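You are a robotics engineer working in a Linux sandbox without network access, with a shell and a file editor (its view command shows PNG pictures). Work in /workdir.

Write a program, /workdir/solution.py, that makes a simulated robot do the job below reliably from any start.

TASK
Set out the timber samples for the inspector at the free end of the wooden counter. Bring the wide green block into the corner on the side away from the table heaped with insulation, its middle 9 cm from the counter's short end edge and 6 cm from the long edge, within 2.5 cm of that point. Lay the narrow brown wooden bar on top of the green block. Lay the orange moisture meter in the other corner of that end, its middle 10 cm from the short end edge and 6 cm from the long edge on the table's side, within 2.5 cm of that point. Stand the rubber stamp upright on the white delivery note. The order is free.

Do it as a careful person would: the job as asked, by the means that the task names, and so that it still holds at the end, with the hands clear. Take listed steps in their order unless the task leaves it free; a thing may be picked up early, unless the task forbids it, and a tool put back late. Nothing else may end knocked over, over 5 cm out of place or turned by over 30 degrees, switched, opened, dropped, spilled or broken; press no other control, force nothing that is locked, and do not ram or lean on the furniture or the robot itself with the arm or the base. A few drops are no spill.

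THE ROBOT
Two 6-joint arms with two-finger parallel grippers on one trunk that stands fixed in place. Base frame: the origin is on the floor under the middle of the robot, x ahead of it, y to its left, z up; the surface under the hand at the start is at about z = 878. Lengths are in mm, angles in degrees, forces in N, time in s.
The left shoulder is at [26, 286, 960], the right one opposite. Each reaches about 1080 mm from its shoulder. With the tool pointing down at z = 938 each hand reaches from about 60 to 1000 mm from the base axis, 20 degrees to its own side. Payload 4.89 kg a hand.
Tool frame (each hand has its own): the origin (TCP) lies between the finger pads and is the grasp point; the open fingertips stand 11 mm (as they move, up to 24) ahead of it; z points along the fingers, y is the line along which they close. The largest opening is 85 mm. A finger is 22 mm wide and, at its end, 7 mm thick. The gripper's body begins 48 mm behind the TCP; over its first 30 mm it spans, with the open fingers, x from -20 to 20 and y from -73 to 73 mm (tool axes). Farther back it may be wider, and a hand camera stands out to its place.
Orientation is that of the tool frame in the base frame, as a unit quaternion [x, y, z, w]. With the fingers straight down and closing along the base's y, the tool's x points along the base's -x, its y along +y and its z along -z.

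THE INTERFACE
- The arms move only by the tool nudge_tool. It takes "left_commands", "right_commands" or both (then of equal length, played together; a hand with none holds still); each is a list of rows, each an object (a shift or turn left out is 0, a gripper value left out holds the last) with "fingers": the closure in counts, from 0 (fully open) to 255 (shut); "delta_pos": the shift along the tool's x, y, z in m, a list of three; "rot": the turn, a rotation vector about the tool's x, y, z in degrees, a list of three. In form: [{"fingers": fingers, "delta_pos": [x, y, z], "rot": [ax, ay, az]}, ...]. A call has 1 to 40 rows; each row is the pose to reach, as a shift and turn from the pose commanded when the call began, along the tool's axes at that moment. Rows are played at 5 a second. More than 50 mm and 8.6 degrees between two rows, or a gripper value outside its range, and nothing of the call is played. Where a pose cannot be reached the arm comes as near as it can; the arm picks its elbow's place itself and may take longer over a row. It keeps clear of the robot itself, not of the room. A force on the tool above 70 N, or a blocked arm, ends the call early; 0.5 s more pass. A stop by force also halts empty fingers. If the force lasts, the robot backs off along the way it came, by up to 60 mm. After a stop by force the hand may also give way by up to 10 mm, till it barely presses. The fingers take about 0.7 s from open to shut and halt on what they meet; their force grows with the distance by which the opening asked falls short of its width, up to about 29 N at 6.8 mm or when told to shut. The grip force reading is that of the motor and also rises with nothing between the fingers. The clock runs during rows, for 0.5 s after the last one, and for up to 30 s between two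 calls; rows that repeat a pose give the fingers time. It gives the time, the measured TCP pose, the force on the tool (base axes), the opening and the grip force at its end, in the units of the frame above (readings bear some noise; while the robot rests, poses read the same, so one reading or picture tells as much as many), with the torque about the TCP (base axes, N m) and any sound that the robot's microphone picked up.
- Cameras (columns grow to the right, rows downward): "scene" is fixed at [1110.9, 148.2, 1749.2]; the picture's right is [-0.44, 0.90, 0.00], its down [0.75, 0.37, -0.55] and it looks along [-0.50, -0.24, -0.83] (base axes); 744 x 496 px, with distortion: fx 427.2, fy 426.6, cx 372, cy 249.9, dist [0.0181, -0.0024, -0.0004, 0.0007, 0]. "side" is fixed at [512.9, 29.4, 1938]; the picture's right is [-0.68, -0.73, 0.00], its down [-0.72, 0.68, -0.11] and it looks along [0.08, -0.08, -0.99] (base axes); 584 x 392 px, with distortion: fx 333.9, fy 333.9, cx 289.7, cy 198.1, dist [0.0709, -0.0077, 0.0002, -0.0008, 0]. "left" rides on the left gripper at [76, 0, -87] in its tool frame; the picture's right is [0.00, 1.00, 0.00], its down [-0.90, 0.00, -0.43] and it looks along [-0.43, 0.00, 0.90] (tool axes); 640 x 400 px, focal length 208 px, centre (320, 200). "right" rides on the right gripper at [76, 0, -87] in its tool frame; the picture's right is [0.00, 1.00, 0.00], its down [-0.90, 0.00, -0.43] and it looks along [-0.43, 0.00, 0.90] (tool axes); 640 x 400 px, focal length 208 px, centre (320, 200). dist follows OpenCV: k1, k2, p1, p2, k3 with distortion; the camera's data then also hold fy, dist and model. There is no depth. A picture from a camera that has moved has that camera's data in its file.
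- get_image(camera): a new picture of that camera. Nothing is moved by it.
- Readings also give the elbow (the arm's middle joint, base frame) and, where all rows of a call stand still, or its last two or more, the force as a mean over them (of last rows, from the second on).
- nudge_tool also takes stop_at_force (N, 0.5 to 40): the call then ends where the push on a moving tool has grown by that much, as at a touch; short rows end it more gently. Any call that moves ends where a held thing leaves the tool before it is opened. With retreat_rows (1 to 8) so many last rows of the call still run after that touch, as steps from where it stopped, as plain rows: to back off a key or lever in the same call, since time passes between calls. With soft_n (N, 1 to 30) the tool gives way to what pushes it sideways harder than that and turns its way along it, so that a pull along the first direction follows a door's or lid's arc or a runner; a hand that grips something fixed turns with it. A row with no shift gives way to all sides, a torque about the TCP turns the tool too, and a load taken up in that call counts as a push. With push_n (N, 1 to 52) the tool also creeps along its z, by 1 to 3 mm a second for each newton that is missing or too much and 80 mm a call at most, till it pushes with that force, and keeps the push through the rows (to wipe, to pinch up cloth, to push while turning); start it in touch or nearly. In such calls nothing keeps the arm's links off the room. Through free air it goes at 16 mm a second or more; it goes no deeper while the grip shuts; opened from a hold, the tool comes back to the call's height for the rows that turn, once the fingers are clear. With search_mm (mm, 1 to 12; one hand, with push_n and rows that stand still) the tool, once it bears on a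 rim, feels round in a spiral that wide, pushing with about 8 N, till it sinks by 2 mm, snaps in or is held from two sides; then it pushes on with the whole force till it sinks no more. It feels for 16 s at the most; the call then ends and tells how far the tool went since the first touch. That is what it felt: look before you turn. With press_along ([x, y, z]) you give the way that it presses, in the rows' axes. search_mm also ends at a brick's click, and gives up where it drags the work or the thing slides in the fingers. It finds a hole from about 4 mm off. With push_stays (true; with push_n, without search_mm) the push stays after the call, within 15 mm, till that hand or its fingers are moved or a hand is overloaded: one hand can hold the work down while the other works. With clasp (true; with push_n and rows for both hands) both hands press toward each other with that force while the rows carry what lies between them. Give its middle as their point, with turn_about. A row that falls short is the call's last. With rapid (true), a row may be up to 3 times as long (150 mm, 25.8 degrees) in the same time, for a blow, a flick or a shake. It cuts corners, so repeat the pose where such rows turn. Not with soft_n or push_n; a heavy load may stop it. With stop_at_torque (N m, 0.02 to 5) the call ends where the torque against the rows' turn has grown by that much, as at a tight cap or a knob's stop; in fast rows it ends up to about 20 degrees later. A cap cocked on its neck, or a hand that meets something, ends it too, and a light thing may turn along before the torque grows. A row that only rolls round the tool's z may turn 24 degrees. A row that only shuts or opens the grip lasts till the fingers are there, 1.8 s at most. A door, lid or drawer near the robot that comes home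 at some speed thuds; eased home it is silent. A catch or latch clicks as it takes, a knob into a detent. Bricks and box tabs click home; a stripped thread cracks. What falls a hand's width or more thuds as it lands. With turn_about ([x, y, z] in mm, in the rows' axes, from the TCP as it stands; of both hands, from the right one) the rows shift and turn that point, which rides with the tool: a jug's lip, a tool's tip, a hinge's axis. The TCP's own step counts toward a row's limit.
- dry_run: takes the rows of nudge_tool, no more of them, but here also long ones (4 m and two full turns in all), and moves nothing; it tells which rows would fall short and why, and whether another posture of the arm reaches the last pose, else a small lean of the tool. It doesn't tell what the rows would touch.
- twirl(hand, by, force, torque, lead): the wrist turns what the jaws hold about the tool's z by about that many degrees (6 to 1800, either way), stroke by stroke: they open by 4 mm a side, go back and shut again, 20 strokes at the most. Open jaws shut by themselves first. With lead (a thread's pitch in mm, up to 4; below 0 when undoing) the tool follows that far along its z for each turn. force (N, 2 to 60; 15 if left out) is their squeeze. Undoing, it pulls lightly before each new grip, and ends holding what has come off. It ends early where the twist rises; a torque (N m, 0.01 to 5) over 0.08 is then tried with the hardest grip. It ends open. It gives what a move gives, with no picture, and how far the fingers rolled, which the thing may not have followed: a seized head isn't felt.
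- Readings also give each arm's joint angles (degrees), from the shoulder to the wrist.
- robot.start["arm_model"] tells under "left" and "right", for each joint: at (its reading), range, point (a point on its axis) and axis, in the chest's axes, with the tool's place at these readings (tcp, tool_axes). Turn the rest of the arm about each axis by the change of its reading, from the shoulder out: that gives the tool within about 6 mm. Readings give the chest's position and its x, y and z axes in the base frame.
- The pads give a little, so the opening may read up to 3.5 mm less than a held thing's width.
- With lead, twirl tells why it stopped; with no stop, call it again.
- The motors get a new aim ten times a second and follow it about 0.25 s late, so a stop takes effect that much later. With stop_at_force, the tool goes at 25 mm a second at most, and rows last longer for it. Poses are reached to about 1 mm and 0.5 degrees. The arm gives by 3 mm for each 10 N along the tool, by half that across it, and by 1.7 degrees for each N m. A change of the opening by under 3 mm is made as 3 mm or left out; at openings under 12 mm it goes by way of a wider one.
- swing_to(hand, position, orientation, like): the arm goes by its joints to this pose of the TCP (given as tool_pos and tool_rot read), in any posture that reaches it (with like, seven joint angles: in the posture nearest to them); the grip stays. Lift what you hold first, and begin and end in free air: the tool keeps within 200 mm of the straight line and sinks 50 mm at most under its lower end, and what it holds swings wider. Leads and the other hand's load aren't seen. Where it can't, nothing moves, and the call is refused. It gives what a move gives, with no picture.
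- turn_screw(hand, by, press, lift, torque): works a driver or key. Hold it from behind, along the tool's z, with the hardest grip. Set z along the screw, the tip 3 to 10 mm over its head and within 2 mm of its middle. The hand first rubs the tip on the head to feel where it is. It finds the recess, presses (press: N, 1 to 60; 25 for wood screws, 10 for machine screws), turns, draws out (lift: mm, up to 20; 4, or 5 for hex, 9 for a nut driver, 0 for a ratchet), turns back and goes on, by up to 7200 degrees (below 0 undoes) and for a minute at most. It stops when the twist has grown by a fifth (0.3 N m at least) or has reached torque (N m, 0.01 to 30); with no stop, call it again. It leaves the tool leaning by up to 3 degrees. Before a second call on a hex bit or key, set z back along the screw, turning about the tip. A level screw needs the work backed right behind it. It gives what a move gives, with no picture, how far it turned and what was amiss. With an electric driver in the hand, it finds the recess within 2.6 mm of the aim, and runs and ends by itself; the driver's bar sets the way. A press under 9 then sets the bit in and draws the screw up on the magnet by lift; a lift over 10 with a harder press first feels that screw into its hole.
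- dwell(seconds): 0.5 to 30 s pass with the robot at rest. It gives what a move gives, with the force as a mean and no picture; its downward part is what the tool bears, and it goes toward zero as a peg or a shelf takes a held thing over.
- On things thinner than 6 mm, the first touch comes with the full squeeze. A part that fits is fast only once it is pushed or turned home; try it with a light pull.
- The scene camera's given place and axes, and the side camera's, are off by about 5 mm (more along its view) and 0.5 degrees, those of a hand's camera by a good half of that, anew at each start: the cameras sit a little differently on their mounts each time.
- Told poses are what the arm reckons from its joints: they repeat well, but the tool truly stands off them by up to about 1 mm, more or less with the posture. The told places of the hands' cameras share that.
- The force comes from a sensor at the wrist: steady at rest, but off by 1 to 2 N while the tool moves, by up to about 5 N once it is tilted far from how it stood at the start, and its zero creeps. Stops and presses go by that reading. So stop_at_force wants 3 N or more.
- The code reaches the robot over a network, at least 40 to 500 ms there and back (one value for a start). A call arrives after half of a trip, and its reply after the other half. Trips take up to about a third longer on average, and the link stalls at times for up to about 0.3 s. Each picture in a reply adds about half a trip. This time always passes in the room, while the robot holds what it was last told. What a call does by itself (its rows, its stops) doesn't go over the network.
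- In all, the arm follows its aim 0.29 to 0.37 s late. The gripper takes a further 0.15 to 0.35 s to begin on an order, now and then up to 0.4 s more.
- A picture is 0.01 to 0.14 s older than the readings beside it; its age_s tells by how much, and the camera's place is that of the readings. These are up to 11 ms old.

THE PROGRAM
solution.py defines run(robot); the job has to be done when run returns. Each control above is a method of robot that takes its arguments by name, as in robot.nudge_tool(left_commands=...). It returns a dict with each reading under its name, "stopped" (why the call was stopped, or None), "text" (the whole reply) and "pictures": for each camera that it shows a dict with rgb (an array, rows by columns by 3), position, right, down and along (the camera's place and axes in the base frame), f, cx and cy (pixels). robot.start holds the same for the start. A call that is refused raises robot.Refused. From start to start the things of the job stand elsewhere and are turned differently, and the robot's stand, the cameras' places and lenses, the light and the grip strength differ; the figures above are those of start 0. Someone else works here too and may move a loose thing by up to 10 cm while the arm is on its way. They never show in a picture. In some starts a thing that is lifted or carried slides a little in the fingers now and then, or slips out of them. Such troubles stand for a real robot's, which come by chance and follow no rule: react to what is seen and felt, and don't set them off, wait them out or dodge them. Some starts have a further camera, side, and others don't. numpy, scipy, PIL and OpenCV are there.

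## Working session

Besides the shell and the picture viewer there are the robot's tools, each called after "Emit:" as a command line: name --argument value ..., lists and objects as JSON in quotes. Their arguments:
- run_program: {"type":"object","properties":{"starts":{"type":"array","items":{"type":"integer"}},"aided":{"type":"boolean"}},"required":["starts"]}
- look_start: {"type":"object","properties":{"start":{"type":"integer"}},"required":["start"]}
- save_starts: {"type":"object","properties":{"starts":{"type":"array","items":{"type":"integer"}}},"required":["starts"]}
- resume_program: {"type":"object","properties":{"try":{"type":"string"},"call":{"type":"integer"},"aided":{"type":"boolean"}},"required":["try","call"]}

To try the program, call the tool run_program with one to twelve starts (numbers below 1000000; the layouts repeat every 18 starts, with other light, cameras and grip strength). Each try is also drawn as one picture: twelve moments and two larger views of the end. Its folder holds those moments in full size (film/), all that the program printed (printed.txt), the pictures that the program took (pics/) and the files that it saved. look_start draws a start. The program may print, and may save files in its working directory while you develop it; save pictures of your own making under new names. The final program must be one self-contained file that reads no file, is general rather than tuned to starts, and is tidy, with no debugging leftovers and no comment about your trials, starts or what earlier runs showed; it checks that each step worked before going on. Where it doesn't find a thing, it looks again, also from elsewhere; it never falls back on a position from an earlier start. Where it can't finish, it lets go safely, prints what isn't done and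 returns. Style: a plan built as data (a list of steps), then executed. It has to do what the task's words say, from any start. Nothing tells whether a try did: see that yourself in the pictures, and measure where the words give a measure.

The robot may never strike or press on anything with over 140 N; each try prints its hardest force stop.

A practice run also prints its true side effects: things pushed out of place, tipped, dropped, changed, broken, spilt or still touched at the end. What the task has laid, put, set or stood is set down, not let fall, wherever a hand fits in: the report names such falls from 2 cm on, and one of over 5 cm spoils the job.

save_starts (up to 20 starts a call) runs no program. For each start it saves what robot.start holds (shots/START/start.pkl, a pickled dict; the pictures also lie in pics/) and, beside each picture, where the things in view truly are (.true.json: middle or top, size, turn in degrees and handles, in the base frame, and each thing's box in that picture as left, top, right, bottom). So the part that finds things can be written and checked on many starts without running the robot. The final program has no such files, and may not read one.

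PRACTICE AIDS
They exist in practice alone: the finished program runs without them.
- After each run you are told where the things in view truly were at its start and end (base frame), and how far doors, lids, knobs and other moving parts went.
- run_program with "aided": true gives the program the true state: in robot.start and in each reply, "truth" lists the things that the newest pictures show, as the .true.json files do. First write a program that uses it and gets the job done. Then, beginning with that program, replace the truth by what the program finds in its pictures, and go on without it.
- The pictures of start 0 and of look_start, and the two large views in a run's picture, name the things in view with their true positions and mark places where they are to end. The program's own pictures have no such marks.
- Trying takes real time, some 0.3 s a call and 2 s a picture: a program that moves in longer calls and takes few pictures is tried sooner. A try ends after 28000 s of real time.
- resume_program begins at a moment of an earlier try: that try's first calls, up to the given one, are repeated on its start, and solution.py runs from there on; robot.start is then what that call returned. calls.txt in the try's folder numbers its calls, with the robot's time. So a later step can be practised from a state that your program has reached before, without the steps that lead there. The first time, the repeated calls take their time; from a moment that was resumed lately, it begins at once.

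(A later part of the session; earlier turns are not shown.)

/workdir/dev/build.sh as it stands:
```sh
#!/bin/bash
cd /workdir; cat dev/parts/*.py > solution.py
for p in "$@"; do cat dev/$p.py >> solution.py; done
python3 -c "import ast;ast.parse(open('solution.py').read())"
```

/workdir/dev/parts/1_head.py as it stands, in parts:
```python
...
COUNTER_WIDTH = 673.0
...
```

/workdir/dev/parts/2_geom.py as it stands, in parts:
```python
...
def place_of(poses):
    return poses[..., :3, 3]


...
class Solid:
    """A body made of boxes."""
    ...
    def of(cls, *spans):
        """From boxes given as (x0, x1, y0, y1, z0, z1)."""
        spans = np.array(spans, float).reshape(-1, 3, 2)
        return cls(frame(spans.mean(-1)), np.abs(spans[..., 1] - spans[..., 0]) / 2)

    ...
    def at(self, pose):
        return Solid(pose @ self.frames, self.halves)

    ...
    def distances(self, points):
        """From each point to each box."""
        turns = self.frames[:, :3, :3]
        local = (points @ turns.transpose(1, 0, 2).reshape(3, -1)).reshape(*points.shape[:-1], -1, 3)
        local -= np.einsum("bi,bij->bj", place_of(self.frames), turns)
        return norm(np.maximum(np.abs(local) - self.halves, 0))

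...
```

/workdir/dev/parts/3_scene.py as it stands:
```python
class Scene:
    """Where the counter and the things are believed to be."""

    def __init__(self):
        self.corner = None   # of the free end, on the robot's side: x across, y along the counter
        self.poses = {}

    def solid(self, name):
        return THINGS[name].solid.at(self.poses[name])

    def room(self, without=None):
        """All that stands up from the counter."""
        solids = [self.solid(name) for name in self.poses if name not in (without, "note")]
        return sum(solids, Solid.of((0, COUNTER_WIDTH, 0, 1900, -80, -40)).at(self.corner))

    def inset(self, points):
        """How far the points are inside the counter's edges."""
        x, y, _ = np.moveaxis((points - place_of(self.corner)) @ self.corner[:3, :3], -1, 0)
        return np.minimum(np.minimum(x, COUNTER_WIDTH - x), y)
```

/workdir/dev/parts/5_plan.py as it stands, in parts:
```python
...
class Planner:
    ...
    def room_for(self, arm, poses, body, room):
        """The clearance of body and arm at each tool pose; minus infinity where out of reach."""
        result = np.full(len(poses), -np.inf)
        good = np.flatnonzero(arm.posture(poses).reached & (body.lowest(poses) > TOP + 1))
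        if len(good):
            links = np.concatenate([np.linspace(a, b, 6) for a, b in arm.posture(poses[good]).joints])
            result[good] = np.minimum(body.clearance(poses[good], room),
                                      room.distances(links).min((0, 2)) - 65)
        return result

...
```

```bash
cd /workdir; python3 - <<'E'
import re
def sub(f,a,b):
    s=open(f).read(); assert s.count(a)==1,(f,a,s.count(a)); open(f,'w').write(s.replace(a,b))
sub('dev/parts/2_geom.py',"""        local = (points @ turns.transpose(1, 0, 2).reshape(3, -1)).reshape(*points.shape[:-1], -1, 3)
        local -= np.einsum("bi,bij->bj", place_of(self.frames), turns)
""","""        local = np.tensordot(points, turns, (-1, 1)) - np.einsum("bi,bij->bj", place_of(self.frames), turns)
""")
sub('dev/parts/3_scene.py',"sum(solids, Solid.of((0, COUNTER_WIDTH, 0, 1900, -80, -40)).at(self.corner))","sum(solids, Solid.of())")
sub('dev/parts/5_plan.py',"room.distances(links).min((0, 2)) - 65","room.distances(links).min((0, 2), initial=np.inf) - 65")
E
cat > dev/sub.py <<'E'
def sub(f,a,b):
    f='/workdir/dev/parts/'+f if '/' not in f else f
    s=open(f).read(); assert s.count(a)==1,(f,a,s.count(a)); open(f,'w').write(s.replace(a,b))
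E
dev/build.sh aided log; wc -l dev/parts/*; time python3 dev/fake.py $(seq 0 17) 2>&1| sed 's/^plan //' | cut -c1-150
```

```text
   49 dev/parts/1_head.py
  192 dev/parts/2_geom.py
   21 dev/parts/3_scene.py
   98 dev/parts/4_arm.py
  313 dev/parts/5_plan.py
  201 dev/parts/6_job.py
  874 total
== 0
carry stamp left gap 70 from [475, -222, 946] yaw -47 tilt 0 roll 0 n=4 zmax 962 -> [720, -40, 879] yaw 50 (0.2s)
push block right gap 57.0 from [404, 128, 906] yaw 90 tilt 0 roll 0 n=2 zmax 906 -> [404, -160, 878] yaw -90 (1.7s)
carry bar left gap 68 from [860, 232, 910] yaw -10 tilt 0 roll 0 n=5 zmax 993 -> [404, -160, 916] yaw -90 (0.4s)
carry meter left gap 85 from [967, 115, 904] yaw -80 tilt 38 roll 0 n=4 zmax 919 -> [810, 210, 878] yaw -150 (0.2s)
carry meter right gap 85 from [806, 207, 904] yaw 30 tilt 30 roll 0 n=5 zmax 919 -> [964, -150, 878] yaw -105 (0.3s)
== 1
carry stamp right gap 70 from [445, -319, 946] yaw 6 tilt 0 roll 0 n=4 zmax 962 -> [720, -190, 879] yaw 95 (0.1s)
drag block right gap 0 from [470, -7, 940] yaw 0 tilt 0 roll 0 n=8 zmax 940 -> [410, -110, 878] yaw -90 (2.9s)
push block right gap 57.0 from [410, 1, 906] yaw 90 tilt 0 roll 0 n=2 zmax 906 -> [410, -310, 878] yaw -90 (1.2s)
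drag bar right gap 0 from [692, 122, 940] yaw 48 tilt 0 roll 0 n=5 zmax 940 -> [701, 103, 878] yaw -42 (0.6s)
push bar left gap 22 from [735, 141, 910] yaw 48 tilt 0 roll 0 n=2 zmax 910 -> [674, 73, 878] yaw -42 (0.7s)
drag bar left gap 0 from [693, 67, 940] yaw 48 tilt 0 roll 0 n=5 zmax 940 -> [734, 20, 878] yaw -42 (1.3s)
carry bar left gap 68 from [734, 20, 910] yaw -42 tilt 0 roll 0 n=5 zmax 993 -> [410, -310, 916] yaw -90 (0.3s)
carry meter right gap 85 from [811, 122, 904] yaw 90 tilt 22 roll 0 n=4 zmax 919 -> [964, -300, 878] yaw 75 (0.2s)
== 2
carry stamp right gap 70 from [276, 69, 946] yaw 61 tilt 0 roll 0 n=4 zmax 962 -> [620, 10, 879] yaw 95 (0.1s)
drag block left gap 0 from [300, 297, 940] yaw 0 tilt 0 roll 0 n=13 zmax 940 -> [310, 93, 878] yaw -90 (2.0s)
push block right gap 57.0 from [310, 204, 906] yaw 90 tilt 0 roll 0 n=2 zmax 906 -> [310, -110, 878] yaw -90 (1.5s)
carry bar left gap 68 from [741, 312, 910] yaw -87 tilt 0 roll 0 n=5 zmax 993 -> [310, -110, 916] yaw 90 (0.4s)
carry meter left gap 85 from [846, 124, 904] yaw -90 tilt 30 roll 0 n=4 zmax 919 -> [864, -100, 878] yaw 90 (0.3s)
== 3
carry stamp left gap 70 from [321, 142, 946] yaw -18 tilt 0 roll 0 n=4 zmax 962 -> [670, 10, 879] yaw 65 (0.1s)
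drag block left gap 0 from [613, 233, 940] yaw 0 tilt 0 roll 0 n=15 zmax 940 -> [360, 89, 878] yaw -90 (4.9s)
push block right gap 57.0 from [360, 200, 906] yaw 90 tilt 0 roll 0 n=2 zmax 906 -> [360, -110, 878] yaw -90 (1.4s)
carry bar left gap 68 from [827, 309, 910] yaw 18 tilt 0 roll 0 n=5 zmax 993 -> [360, -110, 916] yaw -90 (0.4s)
carry meter left gap 85 from [901, 177, 904] yaw 90 tilt 30 roll 0 n=4 zmax 919 -> [914, -100, 878] yaw 120 (0.2s)
== 4
carry stamp right gap 70 from [433, -233, 946] yaw -3 tilt 0 roll 0 n=5 zmax 962 -> [770, -140, 879] yaw 80 (0.1s)
push block right gap 57.0 from [521, 9, 906] yaw 90 tilt 0 roll 0 n=2 zmax 906 -> [521, -260, 878] yaw -90 (1.7s)
push block right gap 70 from [596, -260, 903] yaw 0 tilt 0 roll 0 n=2 zmax 903 -> [460, -260, 878] yaw -90 (0.6s)
carry bar left gap 68 from [872, 160, 910] yaw -21 tilt 0 roll 0 n=5 zmax 993 -> [460, -260, 916] yaw -90 (0.3s)
meter None
FAIL meter
== 5
carry stamp right gap 70 from [418, -295, 946] yaw -3 tilt 0 roll 0 n=5 zmax 962 -> [720, -140, 879] yaw -130 (0.2s)
push block left gap 57.0 from [463, -29, 906] yaw -90 tilt 0 roll 0 n=2 zmax 906 -> [463, -260, 878] yaw -90 (1.5s)
push block right gap 70 from [538, -260, 903] yaw 0 tilt 0 roll 0 n=2 zmax 903 -> [410, -260, 878] yaw -90 (0.6s)
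carry bar left gap 68 from [825, 125, 910] yaw -40 tilt 0 roll 0 n=5 zmax 993 -> [410, -260, 916] yaw -90 (0.3s)
carry meter left gap 85 from [981, 24, 907] yaw -76 tilt 38 roll 5 n=4 zmax 922 -> [900, 64, 878] yaw -150 (0.2s)
carry meter right gap 85 from [897, 63, 904] yaw 30 tilt 22 roll 0 n=4 zmax 919 -> [964, -250, 878] yaw -105 (0.2s)
== 6
carry stamp right gap 70 from [553, -290, 946] yaw 5 tilt 0 roll 0 n=4 zmax 962 -> [770, -140, 879] yaw 95 (0.1s)
drag block left gap 0 from [471, 45, 940] yaw 0 tilt 0 roll 0 n=6 zmax 940 -> [461, -54, 878] yaw -90 (1.9s)
push block right gap 57.0 from [461, 57, 906] yaw 90 tilt 0 roll 0 n=2 zmax 906 -> [460, -260, 878] yaw -90 (1.5s)
carry bar left gap 68 from [858, 125, 910] yaw -74 tilt 0 roll 0 n=5 zmax 993 -> [460, -260, 916] yaw 90 (0.4s)
carry meter left gap 85 from [1025, 246, 907] yaw -76 tilt 38 roll 5 n=4 zmax 922 -> [860, 110, 878] yaw -150 (0.2s)
carry meter right gap 85 from [856, 107, 904] yaw 30 tilt 30 roll 0 n=5 zmax 919 -> [1014, -250, 878] yaw -120 (0.2s)
== 7
carry stamp right gap 70 from [426, -66, 946] yaw 30 tilt 0 roll 0 n=4 zmax 962 -> [670, -40, 879] yaw 95 (0.2s)
drag block left gap 0 from [391, 120, 940] yaw 0 tilt 0 roll 0 n=5 zmax 940 -> [361, 40, 878] yaw -90 (2.2s)
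push block right gap 57.0 from [361, 151, 906] yaw 90 tilt 0 roll 0 n=2 zmax 906 -> [360, -160, 878] yaw -90 (1.6s)
carry bar left gap 68 from [716, 226, 910] yaw -88 tilt 0 roll 0 n=5 zmax 993 -> [360, -160, 916] yaw -90 (0.4s)
carry meter left gap 85 from [927, 499, 903] yaw -90 tilt 0 roll 0 n=4 zmax 918 -> [760, 210, 878] yaw 180 (0.2s)
carry meter right gap 85 from [757, 210, 904] yaw 0 tilt 22 roll 0 n=4 zmax 919 -> [914, -150, 878] yaw -90 (0.2s)
== 8
carry stamp left gap 70 from [338, -22, 946] yaw -40 tilt 0 roll 0 n=4 zmax 962 -> [670, -40, 879] yaw 170 (0.2s)
drag block left gap 0 from [408, 140, 940] yaw 0 tilt 0 roll 0 n=9 zmax 940 -> [361, 47, 878] yaw -90 (2.6s)
push block right gap 57.0 from [361, 158, 906] yaw 90 tilt 0 roll 0 n=2 zmax 906 -> [360, -160, 878] yaw -90 (1.5s)
carry bar left gap 68 from [844, 226, 910] yaw -79 tilt 0 roll 0 n=6 zmax 993 -> [360, -160, 916] yaw 90 (0.4s)
carry meter right gap 85 from [709, 228, 903] yaw 90 tilt 12 roll 0 n=4 zmax 918 -> [914, -150, 878] yaw 75 (0.2s)
== 9
carry stamp right gap 70 from [471, -152, 946] yaw 22 tilt 0 roll 0 n=4 zmax 962 -> [720, 10, 879] yaw -70 (0.1s)
push block left gap 70 from [314, 41, 903] yaw 0 tilt 0 roll 0 n=2 zmax 903 -> [410, 41, 878] yaw -90 (0.6s)
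push block right gap 57.0 from [410, 152, 906] yaw 90 tilt 0 roll 0 n=2 zmax 906 -> [410, -110, 878] yaw -90 (0.6s)
carry bar left gap 68 from [831, 332, 910] yaw -83 tilt 0 roll 0 n=5 zmax 993 -> [410, -110, 916] yaw -90 (0.3s)
carry meter left gap 85 from [911, 280, 904] yaw 90 tilt 38 roll 0 n=4 zmax 919 -> [964, -100, 878] yaw 135 (0.2s)
== 10
carry stamp left gap 70 from [424, -102, 946] yaw -39 tilt 0 roll 0 n=4 zmax 962 -> [720, -40, 879] yaw 110 (0.1s)
drag block left gap 0 from [420, 65, 940] yaw 0 tilt 0 roll 0 n=2 zmax 940 -> [411, 45, 878] yaw -90 (1.6s)
push block right gap 57.0 from [411, 156, 906] yaw 90 tilt 0 roll 0 n=2 zmax 906 -> [410, -160, 878] yaw -90 (1.5s)
drag bar right gap 0 from [690, 197, 942] yaw 51 tilt 35 roll 0 n=4 zmax 942 -> [705, 193, 878] yaw -39 (1.4s)
push bar left gap 22 from [673, 153, 910] yaw 51 tilt 0 roll 0 n=2 zmax 910 -> [730, 224, 878] yaw -39 (1.5s)
carry bar left gap 68 from [730, 224, 910] yaw -39 tilt 0 roll 0 n=5 zmax 993 -> [410, -160, 916] yaw -90 (0.4s)
carry meter left gap 85 from [888, 220, 903] yaw -90 tilt 0 roll 0 n=4 zmax 918 -> [810, 210, 878] yaw -150 (0.2s)
carry meter right gap 85 from [806, 207, 904] yaw 30 tilt 30 roll 0 n=4 zmax 919 -> [964, -150, 878] yaw -105 (0.2s)
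== 11
carry stamp right gap 70 from [302, 49, 946] yaw 49 tilt 0 roll 0 n=4 zmax 962 -> [620, 10, 879] yaw -130 (0.2s)
drag block left gap 0 from [290, 318, 940] yaw 0 tilt 0 roll 0 n=13 zmax 940 -> [310, 89, 878] yaw -90 (2.0s)
push block right gap 57.0 from [310, 200, 906] yaw 90 tilt 0 roll 0 n=2 zmax 906 -> [310, -110, 878] yaw -90 (1.4s)
carry bar left gap 68 from [640, 280, 910] yaw -64 tilt 0 roll 0 n=5 zmax 993 -> [310, -110, 916] yaw -90 (0.4s)
carry meter left gap 85 from [890, 532, 904] yaw 90 tilt 22 roll 0 n=4 zmax 919 -> [864, -100, 878] yaw 105 (0.2s)
== 12
carry stamp left gap 70 from [493, -15, 946] yaw -43 tilt 0 roll 0 n=4 zmax 962 -> [720, -140, 879] yaw 80 (0.1s)
drag block right gap 0 from [399, -193, 940] yaw 0 tilt 0 roll 0 n=5 zmax 940 -> [410, -260, 878] yaw -90 (0.4s)
drag bar left gap 0 from [685, 187, 940] yaw 2 tilt 0 roll 0 n=4 zmax 940 -> [735, 189, 878] yaw 2 (1.8s)
carry bar left gap 68 from [735, 189, 910] yaw 2 tilt 0 roll 0 n=5 zmax 993 -> [410, -260, 916] yaw 90 (0.3s)
carry meter left gap 85 from [883, 314, 903] yaw -90 tilt 0 roll 0 n=4 zmax 918 -> [856, 110, 878] yaw 180 (0.2s)
carry meter right gap 85 from [852, 110, 904] yaw 0 tilt 22 roll 0 n=4 zmax 919 -> [964, -250, 878] yaw -105 (0.2s)
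== 13
carry stamp right gap 70 from [434, 47, 946] yaw 46 tilt 0 roll 0 n=4 zmax 962 -> [720, -90, 879] yaw 170 (0.2s)
drag block left gap 0 from [419, 179, 940] yaw 0 tilt 0 roll 0 n=12 zmax 940 -> [411, -12, 878] yaw -90 (2.8s)
push block right gap 57.0 from [411, 99, 906] yaw 90 tilt 0 roll 0 n=2 zmax 906 -> [410, -210, 878] yaw -90 (1.4s)
carry bar left gap 68 from [870, 168, 910] yaw 61 tilt 0 roll 0 n=6 zmax 993 -> [410, -210, 916] yaw 90 (0.4s)
carry meter left gap 85 from [970, 300, 907] yaw -90 tilt 9 roll 9 n=4 zmax 922 -> [810, 160, 878] yaw 180 (0.2s)
carry meter right gap 85 from [807, 160, 904] yaw 0 tilt 22 roll 0 n=4 zmax 919 -> [964, -200, 878] yaw -105 (0.2s)
== 14
carry stamp left gap 70 from [468, -270, 946] yaw -43 tilt 0 roll 0 n=4 zmax 962 -> [720, -90, 879] yaw 170 (0.2s)
drag block left gap 0 from [424, 176, 940] yaw 0 tilt 0 roll 0 n=12 zmax 940 -> [411, -8, 878] yaw -90 (2.4s)
push block right gap 57.0 from [411, 103, 906] yaw 90 tilt 0 roll 0 n=2 zmax 906 -> [410, -210, 878] yaw -90 (1.5s)
carry bar left gap 68 from [738, 177, 910] yaw -90 tilt 0 roll 0 n=5 zmax 993 -> [410, -210, 916] yaw 90 (0.4s)
carry meter left gap 85 from [988, 385, 909] yaw -82 tilt 15 roll 9 n=4 zmax 924 -> [810, 160, 878] yaw 180 (0.2s)
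carry meter right gap 85 from [807, 160, 904] yaw 0 tilt 22 roll 0 n=4 zmax 919 -> [964, -200, 878] yaw -105 (0.2s)
== 15
carry stamp left gap 70 from [422, -86, 946] yaw -42 tilt 0 roll 0 n=4 zmax 962 -> [670, -90, 879] yaw -130 (0.1s)
drag block left gap 0 from [434, 75, 940] yaw 0 tilt 0 roll 0 n=5 zmax 940 -> [361, -4, 878] yaw -90 (2.6s)
push block right gap 57.0 from [361, 107, 906] yaw 90 tilt 0 roll 0 n=2 zmax 906 -> [360, -210, 878] yaw -90 (1.4s)
carry bar left gap 68 from [683, 260, 910] yaw 49 tilt 0 roll 0 n=5 zmax 993 -> [360, -210, 916] yaw 90 (0.4s)
carry meter right gap 85 from [839, 178, 909] yaw 84 tilt 24 roll -9 n=4 zmax 924 -> [914, -200, 878] yaw 90 (0.2s)
== 16
carry stamp right gap 70 from [325, -192, 946] yaw 18 tilt 0 roll 0 n=4 zmax 962 -> [670, -190, 879] yaw 110 (0.1s)
drag block left gap 0 from [343, 2, 940] yaw 0 tilt 0 roll 0 n=7 zmax 940 -> [361, -109, 878] yaw -90 (2.0s)
push block right gap 57.0 from [361, 2, 906] yaw 90 tilt 0 roll 0 n=2 zmax 906 -> [360, -310, 878] yaw -90 (1.6s)
carry bar left gap 68 from [677, 69, 910] yaw -51 tilt 0 roll 0 n=5 zmax 993 -> [360, -310, 916] yaw 90 (0.4s)
carry meter right gap 85 from [804, 183, 907] yaw 92 tilt 23 roll -5 n=4 zmax 922 -> [914, -300, 878] yaw 90 (0.3s)
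== 17
carry stamp right gap 70 from [417, -3, 946] yaw 37 tilt 0 roll 0 n=4 zmax 962 -> [670, 10, 879] yaw 125 (0.2s)
drag block left gap 0 from [347, 287, 940] yaw 0 tilt 0 roll 0 n=12 zmax 940 -> [360, 93, 878] yaw -90 (1.9s)
push block right gap 57.0 from [360, 204, 906] yaw 90 tilt 0 roll 0 n=2 zmax 906 -> [360, -110, 878] yaw -90 (1.6s)
drag bar left gap 0 from [636, 296, 940] yaw 14 tilt 0 roll 0 n=5 zmax 940 -> [647, 216, 878] yaw 104 (1.4s)
carry bar right gap 68 from [647, 216, 910] yaw 104 tilt 0 roll 0 n=5 zmax 993 -> [360, -110, 916] yaw 90 (0.4s)
carry meter left gap 85 from [705, 420, 904] yaw 90 tilt 30 roll 0 n=4 zmax 919 -> [914, -100, 878] yaw 120 (0.2s)
real	0m52.216s
user	1m23.468s
sys	0m1.357s
```

```bash
cd /workdir && ls -la . dev dev/parts runs && wc -l dev/parts/* && cat dev/build.sh
```

```text
.:
total 80
drwxr-xr-x  7 agent agent  4096 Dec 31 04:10 .
drwxr-xr-x 22 root  root   4096 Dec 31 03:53 ..
drwxr-xr-x  3 agent agent  4096 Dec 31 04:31 dev
drwxr-xr-x  2 agent agent  4096 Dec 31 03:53 pics
drwxr-xr-x  6 agent agent  4096 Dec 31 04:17 runs
drwxr-xr-x 20 agent agent  4096 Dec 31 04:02 shots
-rw-r--r--  1 agent agent 45898 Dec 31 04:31 solution.py
drwxr-xr-x  3 agent agent  4096 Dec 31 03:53 start0

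dev:
total 3184
drwxr-xr-x 3 agent agent    4096 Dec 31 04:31 .
drwxr-xr-x 7 agent agent    4096 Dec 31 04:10 ..
-rw-r--r-- 1 agent agent    1665 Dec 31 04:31 aided.py
-rwxr-xr-x 1 agent agent     173 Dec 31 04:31 build.sh
-rw-r--r-- 1 agent agent    1311 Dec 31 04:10 exp_base.py
-rw-r--r-- 1 agent agent    1328 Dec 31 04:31 fake.py
-rw-r--r-- 1 agent agent    1110 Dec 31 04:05 lay.py
-rw-r--r-- 1 agent agent    2219 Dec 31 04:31 log.py
-rw-r--r-- 1 agent agent 1967259 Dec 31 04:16 m1.png
-rw-r--r-- 1 agent agent 1238905 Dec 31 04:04 m2.png
-rw-r--r-- 1 agent agent     688 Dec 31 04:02 mont.py
drwxr-xr-x 2 agent agent    4096 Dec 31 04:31 parts
-rw-r--r-- 1 agent agent     164 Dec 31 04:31 sub.py
-rw-r--r-- 1 agent agent     494 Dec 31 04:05 truth.py

dev/parts:
total 64
drwxr-xr-x 2 agent agent  4096 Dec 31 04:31 .
drwxr-xr-x 3 agent agent  4096 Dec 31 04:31 ..
-rw-r--r-- 1 agent agent  1650 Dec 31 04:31 1_head.py
-rw-r--r-- 1 agent agent  7641 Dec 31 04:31 2_geom.py
-rw-r--r-- 1 agent agent   777 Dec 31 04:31 3_scene.py
-rw-r--r-- 1 agent agent  4942 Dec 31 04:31 4_arm.py
-rw-r--r-- 1 agent agent 18555 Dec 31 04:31 5_plan.py
-rw-r--r-- 1 agent agent  8449 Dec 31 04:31 6_job.py

runs:
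total 24
drwxr-xr-x 6 agent agent 4096 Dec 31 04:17 .
drwxr-xr-x 7 agent agent 4096 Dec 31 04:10 ..
drwxr-xr-x 4 agent agent 4096 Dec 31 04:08 002_start0
drwxr-xr-x 4 agent agent 4096 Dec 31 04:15 003_start3
drwxr-xr-x 4 agent agent 4096 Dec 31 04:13 003_start4
drwxr-xr-x 4 agent agent 4096 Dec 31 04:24 004_start9
   49 dev/parts/1_head.py
  192 dev/parts/2_geom.py
   21 dev/parts/3_scene.py
   98 dev/parts/4_arm.py
  313 dev/parts/5_plan.py
  201 dev/parts/6_job.py
  874 total
#!/bin/bash
cd /workdir; cat dev/parts/*.py > solution.py
for p in "$@"; do cat dev/$p.py >> solution.py; done
python3 -c "import ast;ast.parse(open('solution.py').read())"
```

```bash
cd /workdir && cat dev/parts/1_head.py dev/parts/2_geom.py dev/parts/3_scene.py dev/parts/4_arm.py
```

```text
"""Set out the timber samples at the free end of the counter.

PLAN lists what is to end where. For each step the robot looks, plans one move
(carry, push or drag), hovers over it, looks again, makes the move and measures
the result, until the thing is in its place. Lengths are in mm, angles in
degrees, forces in N.
"""
import itertools
from dataclasses import dataclass

import cv2
import numpy as np
from scipy import sparse
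from scipy.sparse.csgraph import dijkstra
from scipy.spatial.transform import Rotation


@dataclass(frozen=True)
class Step:
    """A thing is to end on another one, or in a corner of the counter's free end."""
    text: str
    thing: str
    within: float
    on: str = None
    side: str = None
    from_end: float = 0.0
    from_side: float = 0.0


PLAN = [
    Step("stand the rubber stamp on the delivery note", "stamp", within=60, on="note"),
    Step("bring the green block into the corner away from the table", "block", within=9,
         side="open", from_end=90, from_side=60),
    Step("lay the brown bar on the green block", "bar", within=18, on="block"),
    Step("lay the moisture meter in the corner on the table's side", "meter", within=12,
         side="table", from_end=100, from_side=60),
]

TOP = 878.0            # height of the counter
COUNTER_WIDTH = 673.0
HOVER = 100.0          # over the counter: an empty hand this high clears all that lies on it
LIFT = 15.0            # things are carried low, so that a slip does no harm
ROOMY, TIGHT = 8.0, 3.0  # clearances: wanted, and accepted where there is no other way


class Trouble(Exception):
    """The step in hand cannot go on as it is."""


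# ---------------------------------------------------------------- geometry

def frame(at=(0, 0, 0), yaw=0.0, roll=0.0, pitch=0.0):
    """Poses as 4 x 4 matrices, turned about z, then x, then y. Arguments broadcast."""
    at = np.asarray(at, float)
    shape = np.broadcast_shapes(at.shape[:-1], np.shape(yaw), np.shape(roll), np.shape(pitch))
    angles = np.stack([np.broadcast_to(a, shape) for a in (yaw, roll, pitch)], -1)
    turns = Rotation.from_euler("ZXY", angles.reshape(-1, 3), degrees=True).as_matrix()
    poses = np.zeros(shape + (4, 4))
    poses[..., :3, :3] = turns.reshape(shape + (3, 3))
    poses[..., :3, 3] = at
    poses[..., 3, 3] = 1
    return poses


def xyz(x=0.0, y=0.0, z=0.0):
    return np.stack(np.broadcast_arrays(x, y, z), -1).astype(float)


def grid(*axes):
    """All combinations of the values, as one flat array for each axis."""
    return [a.ravel() for a in np.meshgrid(*axes, indexing="ij")]


def place_of(poses):
    return poses[..., :3, 3]


def yaw_of(poses, axis=0):
    return np.degrees(np.arctan2(poses[..., 1, axis], poses[..., 0, axis]))


def wrap(angle, period=360):
    return (angle + period / 2) % period - period / 2


def norm(vectors):
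    return np.linalg.norm(vectors, axis=-1)


def shifted(poses, by):
    poses = poses + np.zeros(np.shape(by)[:-1] + (1, 1))
    poses[..., :3, 3] += by
    return poses


def raised(poses, by):
    return shifted(poses, xyz(z=by))


def apply(poses, points):
    """Points (n x 3) given in the axes of the poses, in the base frame."""
    return points @ np.swapaxes(poses[..., :3, :3], -1, -2) + poses[..., None, :3, 3]


def apart(a, b):
    """Distance and angle between poses."""
    trace = (a[..., :3, :3] * b[..., :3, :3]).sum((-1, -2))
    return norm(place_of(a) - place_of(b)), np.degrees(np.arccos(np.clip((trace - 1) / 2, -1, 1)))


@dataclass
class Solid:
    """A body made of boxes."""
    frames: np.ndarray
    halves: np.ndarray

    @classmethod
    def of(cls, *spans):
        """From boxes given as (x0, x1, y0, y1, z0, z1)."""
        spans = np.array(spans, float).reshape(-1, 3, 2)
        return cls(frame(spans.mean(-1)), np.abs(spans[..., 1] - spans[..., 0]) / 2)

    def __add__(self, other):
        return Solid(np.concatenate([self.frames, other.frames]),
                     np.concatenate([self.halves, other.halves]))

    def at(self, pose):
        return Solid(pose @ self.frames, self.halves)

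    def corners(self):
        signs = np.array(list(itertools.product((-1, 1), repeat=3)))
        return apply(self.frames, signs * self.halves[:, None])

    def lowest(self, poses):
        return (poses[..., 2, :3] @ self.corners().reshape(-1, 3).T).min(-1) + poses[..., 2, 3]

    def walls(self, height):
        """The boxes that begin below that height, drawn out upward and downward."""
        low = self.corners()[..., 2].min(-1) < height
        upright = np.abs(self.frames[low, 2, :3]) > 0.9
        return Solid(self.frames[low], self.halves[low] + 300 * upright)

    def distances(self, points):
        """From each point to each box."""
        turns = self.frames[:, :3, :3]
        local = np.tensordot(points, turns, (-1, 1)) - np.einsum("bi,bij->bj", place_of(self.frames), turns)
        return norm(np.maximum(np.abs(local) - self.halves, 0))

    def clearance(self, poses, room, enough=30.0):
        """The gap to the room with this body at each of the poses (separating axes)."""
        boxes = poses[:, None] @ self.frames
        near = room.distances(place_of(boxes)) - norm(self.halves)[:, None] < enough
        pose, mine, other = np.nonzero(near)
        a, b = (np.swapaxes(f[:, :3, :3], 1, 2) for f in (boxes[pose, mine], room.frames[other]))
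        crossed = np.cross(a[:, :, None], b[:, None]).reshape(-1, 9, 3)
        axes = np.concatenate([a, b, crossed / np.maximum(norm(crossed), 1e-3)[..., None]], 1)
        between = place_of(boxes[pose, mine]) - place_of(room.frames[other])
        gaps = np.abs(axes @ between[..., None])
        for turns, halves in ((a, self.halves[mine]), (b, room.halves[other])):
            gaps -= np.abs(axes @ np.swapaxes(turns, 1, 2)) @ halves[..., None]
        result = np.full(len(poses), enough)
        np.minimum.at(result, pose, gaps.max((1, 2), initial=-np.inf))
        return result


# ---------------------------------------------------------------- shapes

@dataclass
class Grip:
    """How a thing is taken: where, and how far the hand may depart from straight down on it."""
    point: tuple
    width: float
    opening: float
    depth: float          # of the fingertips beyond the point
    offsets: tuple = (0,)
    skews: tuple = (0,)   # of the jaws against its sides; closing turns the thing
    rolls: tuple = (0,)
    round: bool = False


@dataclass
class Thing:
    """Its origin is under its middle, its x along its length."""
    solid: Solid
    grip: Grip = None
    press_points: tuple = ()   # where a finger may press on its top to drag it
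    push_ways: tuple = ()      # directions in which the fingers may push it

    @property
    def height(self):
        return 2 * self.solid.halves[0, 2]


ALONG, ACROSS = ((1, 0), (-1, 0)), ((0, 1), (0, -1))

THINGS = {
    "note": Thing(Solid.of((-150, 150, -140, 140, 0, 1))),
    # Wider than the jaws open, so it is slid.
    "block": Thing(Solid.of((-80, 80, -44.5, 44.5, 0, 38)), push_ways=ALONG + ACROSS,
                   press_points=tuple(itertools.product((-55, -28, 0, 28, 55), (-27, -14, 0, 14, 27)))),
    "bar": Thing(Solid.of((-70, 70, -20, 20, 0, 38)),
                 Grip((0, 0, 22), 40, 68, 13, offsets=(0, -15, 15, -30, 30)), push_ways=ACROSS,
                 press_points=tuple(itertools.product((-50, -35, -18, 0, 18, 35, 50), (-8, 0, 8)))),
    # Case, power lever, measuring pins.
    "meter": Thing(Solid.of((-71.5, 58.5, -28, 28, 0, 28), (-51, -30, -8, 8, 28, 55), (58, 71.5, -14, 14, 10, 18)),
                   Grip((0, 0, 16), 56, 85, 11, offsets=(0, 12), skews=(0, -10, 10, -18, 18),
                        rolls=(0, -5, 5, -9, 9)), press_points=((0, 0),), push_ways=ACROSS),
    # Foot, stem, knob.
    "stamp": Thing(Solid.of((-31, 31, -16, 16, 0, 20), (-9, 9, -9, 9, 20, 46), (-15, 15, -15, 15, 46, 78)),
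                   Grip((0, 0, 62), 31, 70, 18, round=True)),
    # The pile of flooring planks, from the end of the one that juts out furthest.
    "planks": Thing(Solid.of((0, 870, -95, 95, 42, 56), (102, 862, -91, 99, 70, 84))
                    + Solid.of((0, 710, -95, 95, 56, 70)).at(frame((118, -2, 0), -2))
                    + Solid.of((0, 1200, -95, 115, 0, 42)).at(frame((183, 45, 0), -4))),
}


def fingertip(gap):
    """How far the fingertips stand ahead of the TCP: the fingers swing as they close."""
    return min(24.0, np.sqrt(57 ** 2 - (gap / 2 - 4.5) ** 2) - 31.5)


def hand_solid(gap):
    half, tip = gap / 2, fingertip(gap)
    wide = max(60, half + 32)
    return Solid.of((-11, 11, half, half + 8, tip - 38, tip),
                    (-11, 11, -half - 8, -half, tip - 38, tip),
                    (-20, 20, -half - 16, half + 16, -48, tip - 36),
                    (-14, 14, -half - 32, half + 32, -60, tip - 42),
                    (-20, 20, -wide, wide, -105, -48),
                    (-40, 40, -42, 42, -190, -72),
                    (40, 100, -24, 24, -118, -76))


def hover_over(poses, gap):
    """The tool drawn back along its fingers until the hand clears everything."""
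    back = -poses[..., :3, 2]
    way = (TOP + HOVER - hand_solid(gap).lowest(poses)) / np.maximum(back[..., 2], 0.5)
    return shifted(poses, back * np.maximum(way, 45)[..., None])


class Scene:
    """Where the counter and the things are believed to be."""

    def __init__(self):
        self.corner = None   # of the free end, on the robot's side: x across, y along the counter
        self.poses = {}

    def solid(self, name):
        return THINGS[name].solid.at(self.poses[name])

    def room(self, without=None):
        """All that stands up from the counter."""
        solids = [self.solid(name) for name in self.poses if name not in (without, "note")]
        return sum(solids, Solid.of())

    def inset(self, points):
        """How far the points are inside the counter's edges."""
        x, y, _ = np.moveaxis((points - place_of(self.corner)) @ self.corner[:3, :3], -1, 0)
        return np.minimum(np.minimum(x, COUNTER_WIDTH - x), y)


# ---------------------------------------------------------------- the arms

@dataclass
class Posture:
    reached: np.ndarray
    yaw: np.ndarray      # of the tool, counted through the wrist's range and not wrapped
    twist: np.ndarray    # of the last joint
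    joints: list         # the ends of upper arm, forearm and wrist


class Arm:
    """One arm: what it reaches with its elbow up, and its moves in the base frame."""

    def __init__(self, robot, name):
        self.robot, self.name, self.reading = robot, name, robot.start
        model = robot.start["arm_model"][name]
        points, axes = np.array(model["point"]), np.array(model["axis"])
        self.side = np.sign(points[0, 1])
        self.base = points[0] + robot.start["chest position"]
        self.upper, self.fore = (norm(np.cross(points[j] - points[i], axes[1])) for i, j in ((1, 3), (3, 4)))
        self.offset = abs((points[5] - points[0]) @ axes[1])
        self.wrist_link = abs((points[6] - points[5]) @ axes[5])
        self.hand_length = abs((model["tcp"] - points[5]) @ axes[6])

    @property
    def pose(self):
        pose = frame(self.reading[self.name + "_tool_pos"])
        pose[:3, :3] = Rotation.from_quat(self.reading[self.name + "_tool_rot"]).as_matrix()
        return pose

    @property
    def gap(self):
        return self.reading[self.name + "_finger_gap"]

    def posture(self, poses):
        fingers, front = poses[..., :3, 2], -poses[..., :3, 0]
        wrist = place_of(poses) - self.hand_length * fingers
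        out = wrist - self.base
        radius = np.maximum(norm(out[..., :2]), self.offset)
        heading = np.arctan2(out[..., 1], out[..., 0]) + self.side * np.arcsin(self.offset / radius)
        ahead, left = xyz(np.cos(heading), np.sin(heading)), xyz(-np.sin(heading), np.cos(heading))
        link = np.cross(fingers, left)
        square = np.maximum(norm(link), 1e-6)
        link /= square[..., None]
        knuckle = out - self.wrist_link * link
        far, high = (knuckle * ahead).sum(-1), knuckle[..., 2]
        span, a, b = np.hypot(far, high), self.upper, self.fore
        bend = np.degrees(np.arccos(np.clip((span ** 2 - a * a - b * b) / (2 * a * b), -1, 1)))
        rise = np.arctan2(high, far) + np.arccos(np.clip((a * a + span ** 2 - b * b) / (2 * a * span), -1, 1))
        elbow = self.base + a * (np.cos(rise)[..., None] * ahead + xyz(z=np.sin(rise)))
        twist = np.degrees(np.arctan2((np.cross(front, link) * fingers).sum(-1), (link * front).sum(-1)))
        inward = -self.side * self.offset * left
        knuckle += self.base
        return Posture((bend > 16) & (bend < 150) & (np.abs(twist) < 166) & (square > 0.5) & (far > 110),
                       np.degrees(heading) + twist, twist,
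                       [(self.base + inward, elbow + inward), (elbow, knuckle - inward), (knuckle, wrist)])

    def line(self, start, end, step, turn_step=7.0):
        """Poses on the straight way, turning the way round that the wrist allows."""
        yaws = self.posture(np.stack([start, end])).yaw
        leans = Rotation.from_matrix((frame(yaw=-yaws) @ np.stack([start, end]))[:, :3, :3])
        lean = (leans[0].inv() * leans[1]).as_rotvec(degrees=True)
        shift, turn = place_of(end) - place_of(start), yaws[1] - yaws[0]
        count = int(max(norm(shift) / step, (abs(turn) + norm(lean)) / turn_step)) + 1
        share = np.arange(1, count + 1) / count
        poses = frame(place_of(start) + np.outer(share, shift), yaws[0] + share * turn)
        leaning = leans[0] * Rotation.from_rotvec(np.outer(share, lean), degrees=True)
        poses[:, :3, :3] = poses[:, :3, :3] @ leaning.as_matrix()
        return poses

    def path(self, waypoints, step=12.0):
        return np.concatenate([self.line(a, b, step, 8.0) for a, b in zip(waypoints, waypoints[1:])])

    def play(self, rows, **options):
        """Returns why the arm stopped early, or None."""
        self.reading = self.robot.nudge_tool(**{self.name + "_commands": rows}, **options)
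        return self.reading["stopped"]

    def move(self, target, step=35.0, turn_step=7.0, **options):
        poses = self.line(self.pose, target, step, turn_step)
        for first in range(0, len(poses), 40):
            rows = np.linalg.inv(self.pose) @ poses[first:first + 40]
            turns = Rotation.from_matrix(rows[:, :3, :3]).as_rotvec(degrees=True)
            stopped = self.play([{"delta_pos": (shift / 1000).tolist(), "rot": turn.tolist()}
                                 for shift, turn in zip(place_of(rows), turns)], **options)
            if stopped:
                return stopped
        return None

    def set_fingers(self, gap):
        counts = int(np.clip((85.5 - gap) * 2.97, 0, 255)) if gap > 0 else 255
        self.play([{"fingers": counts}] * 4)

    def is_at(self, pose, distance, angle):
        off, turned = apart(self.pose, pose)
        return off < distance and turned < angle
```

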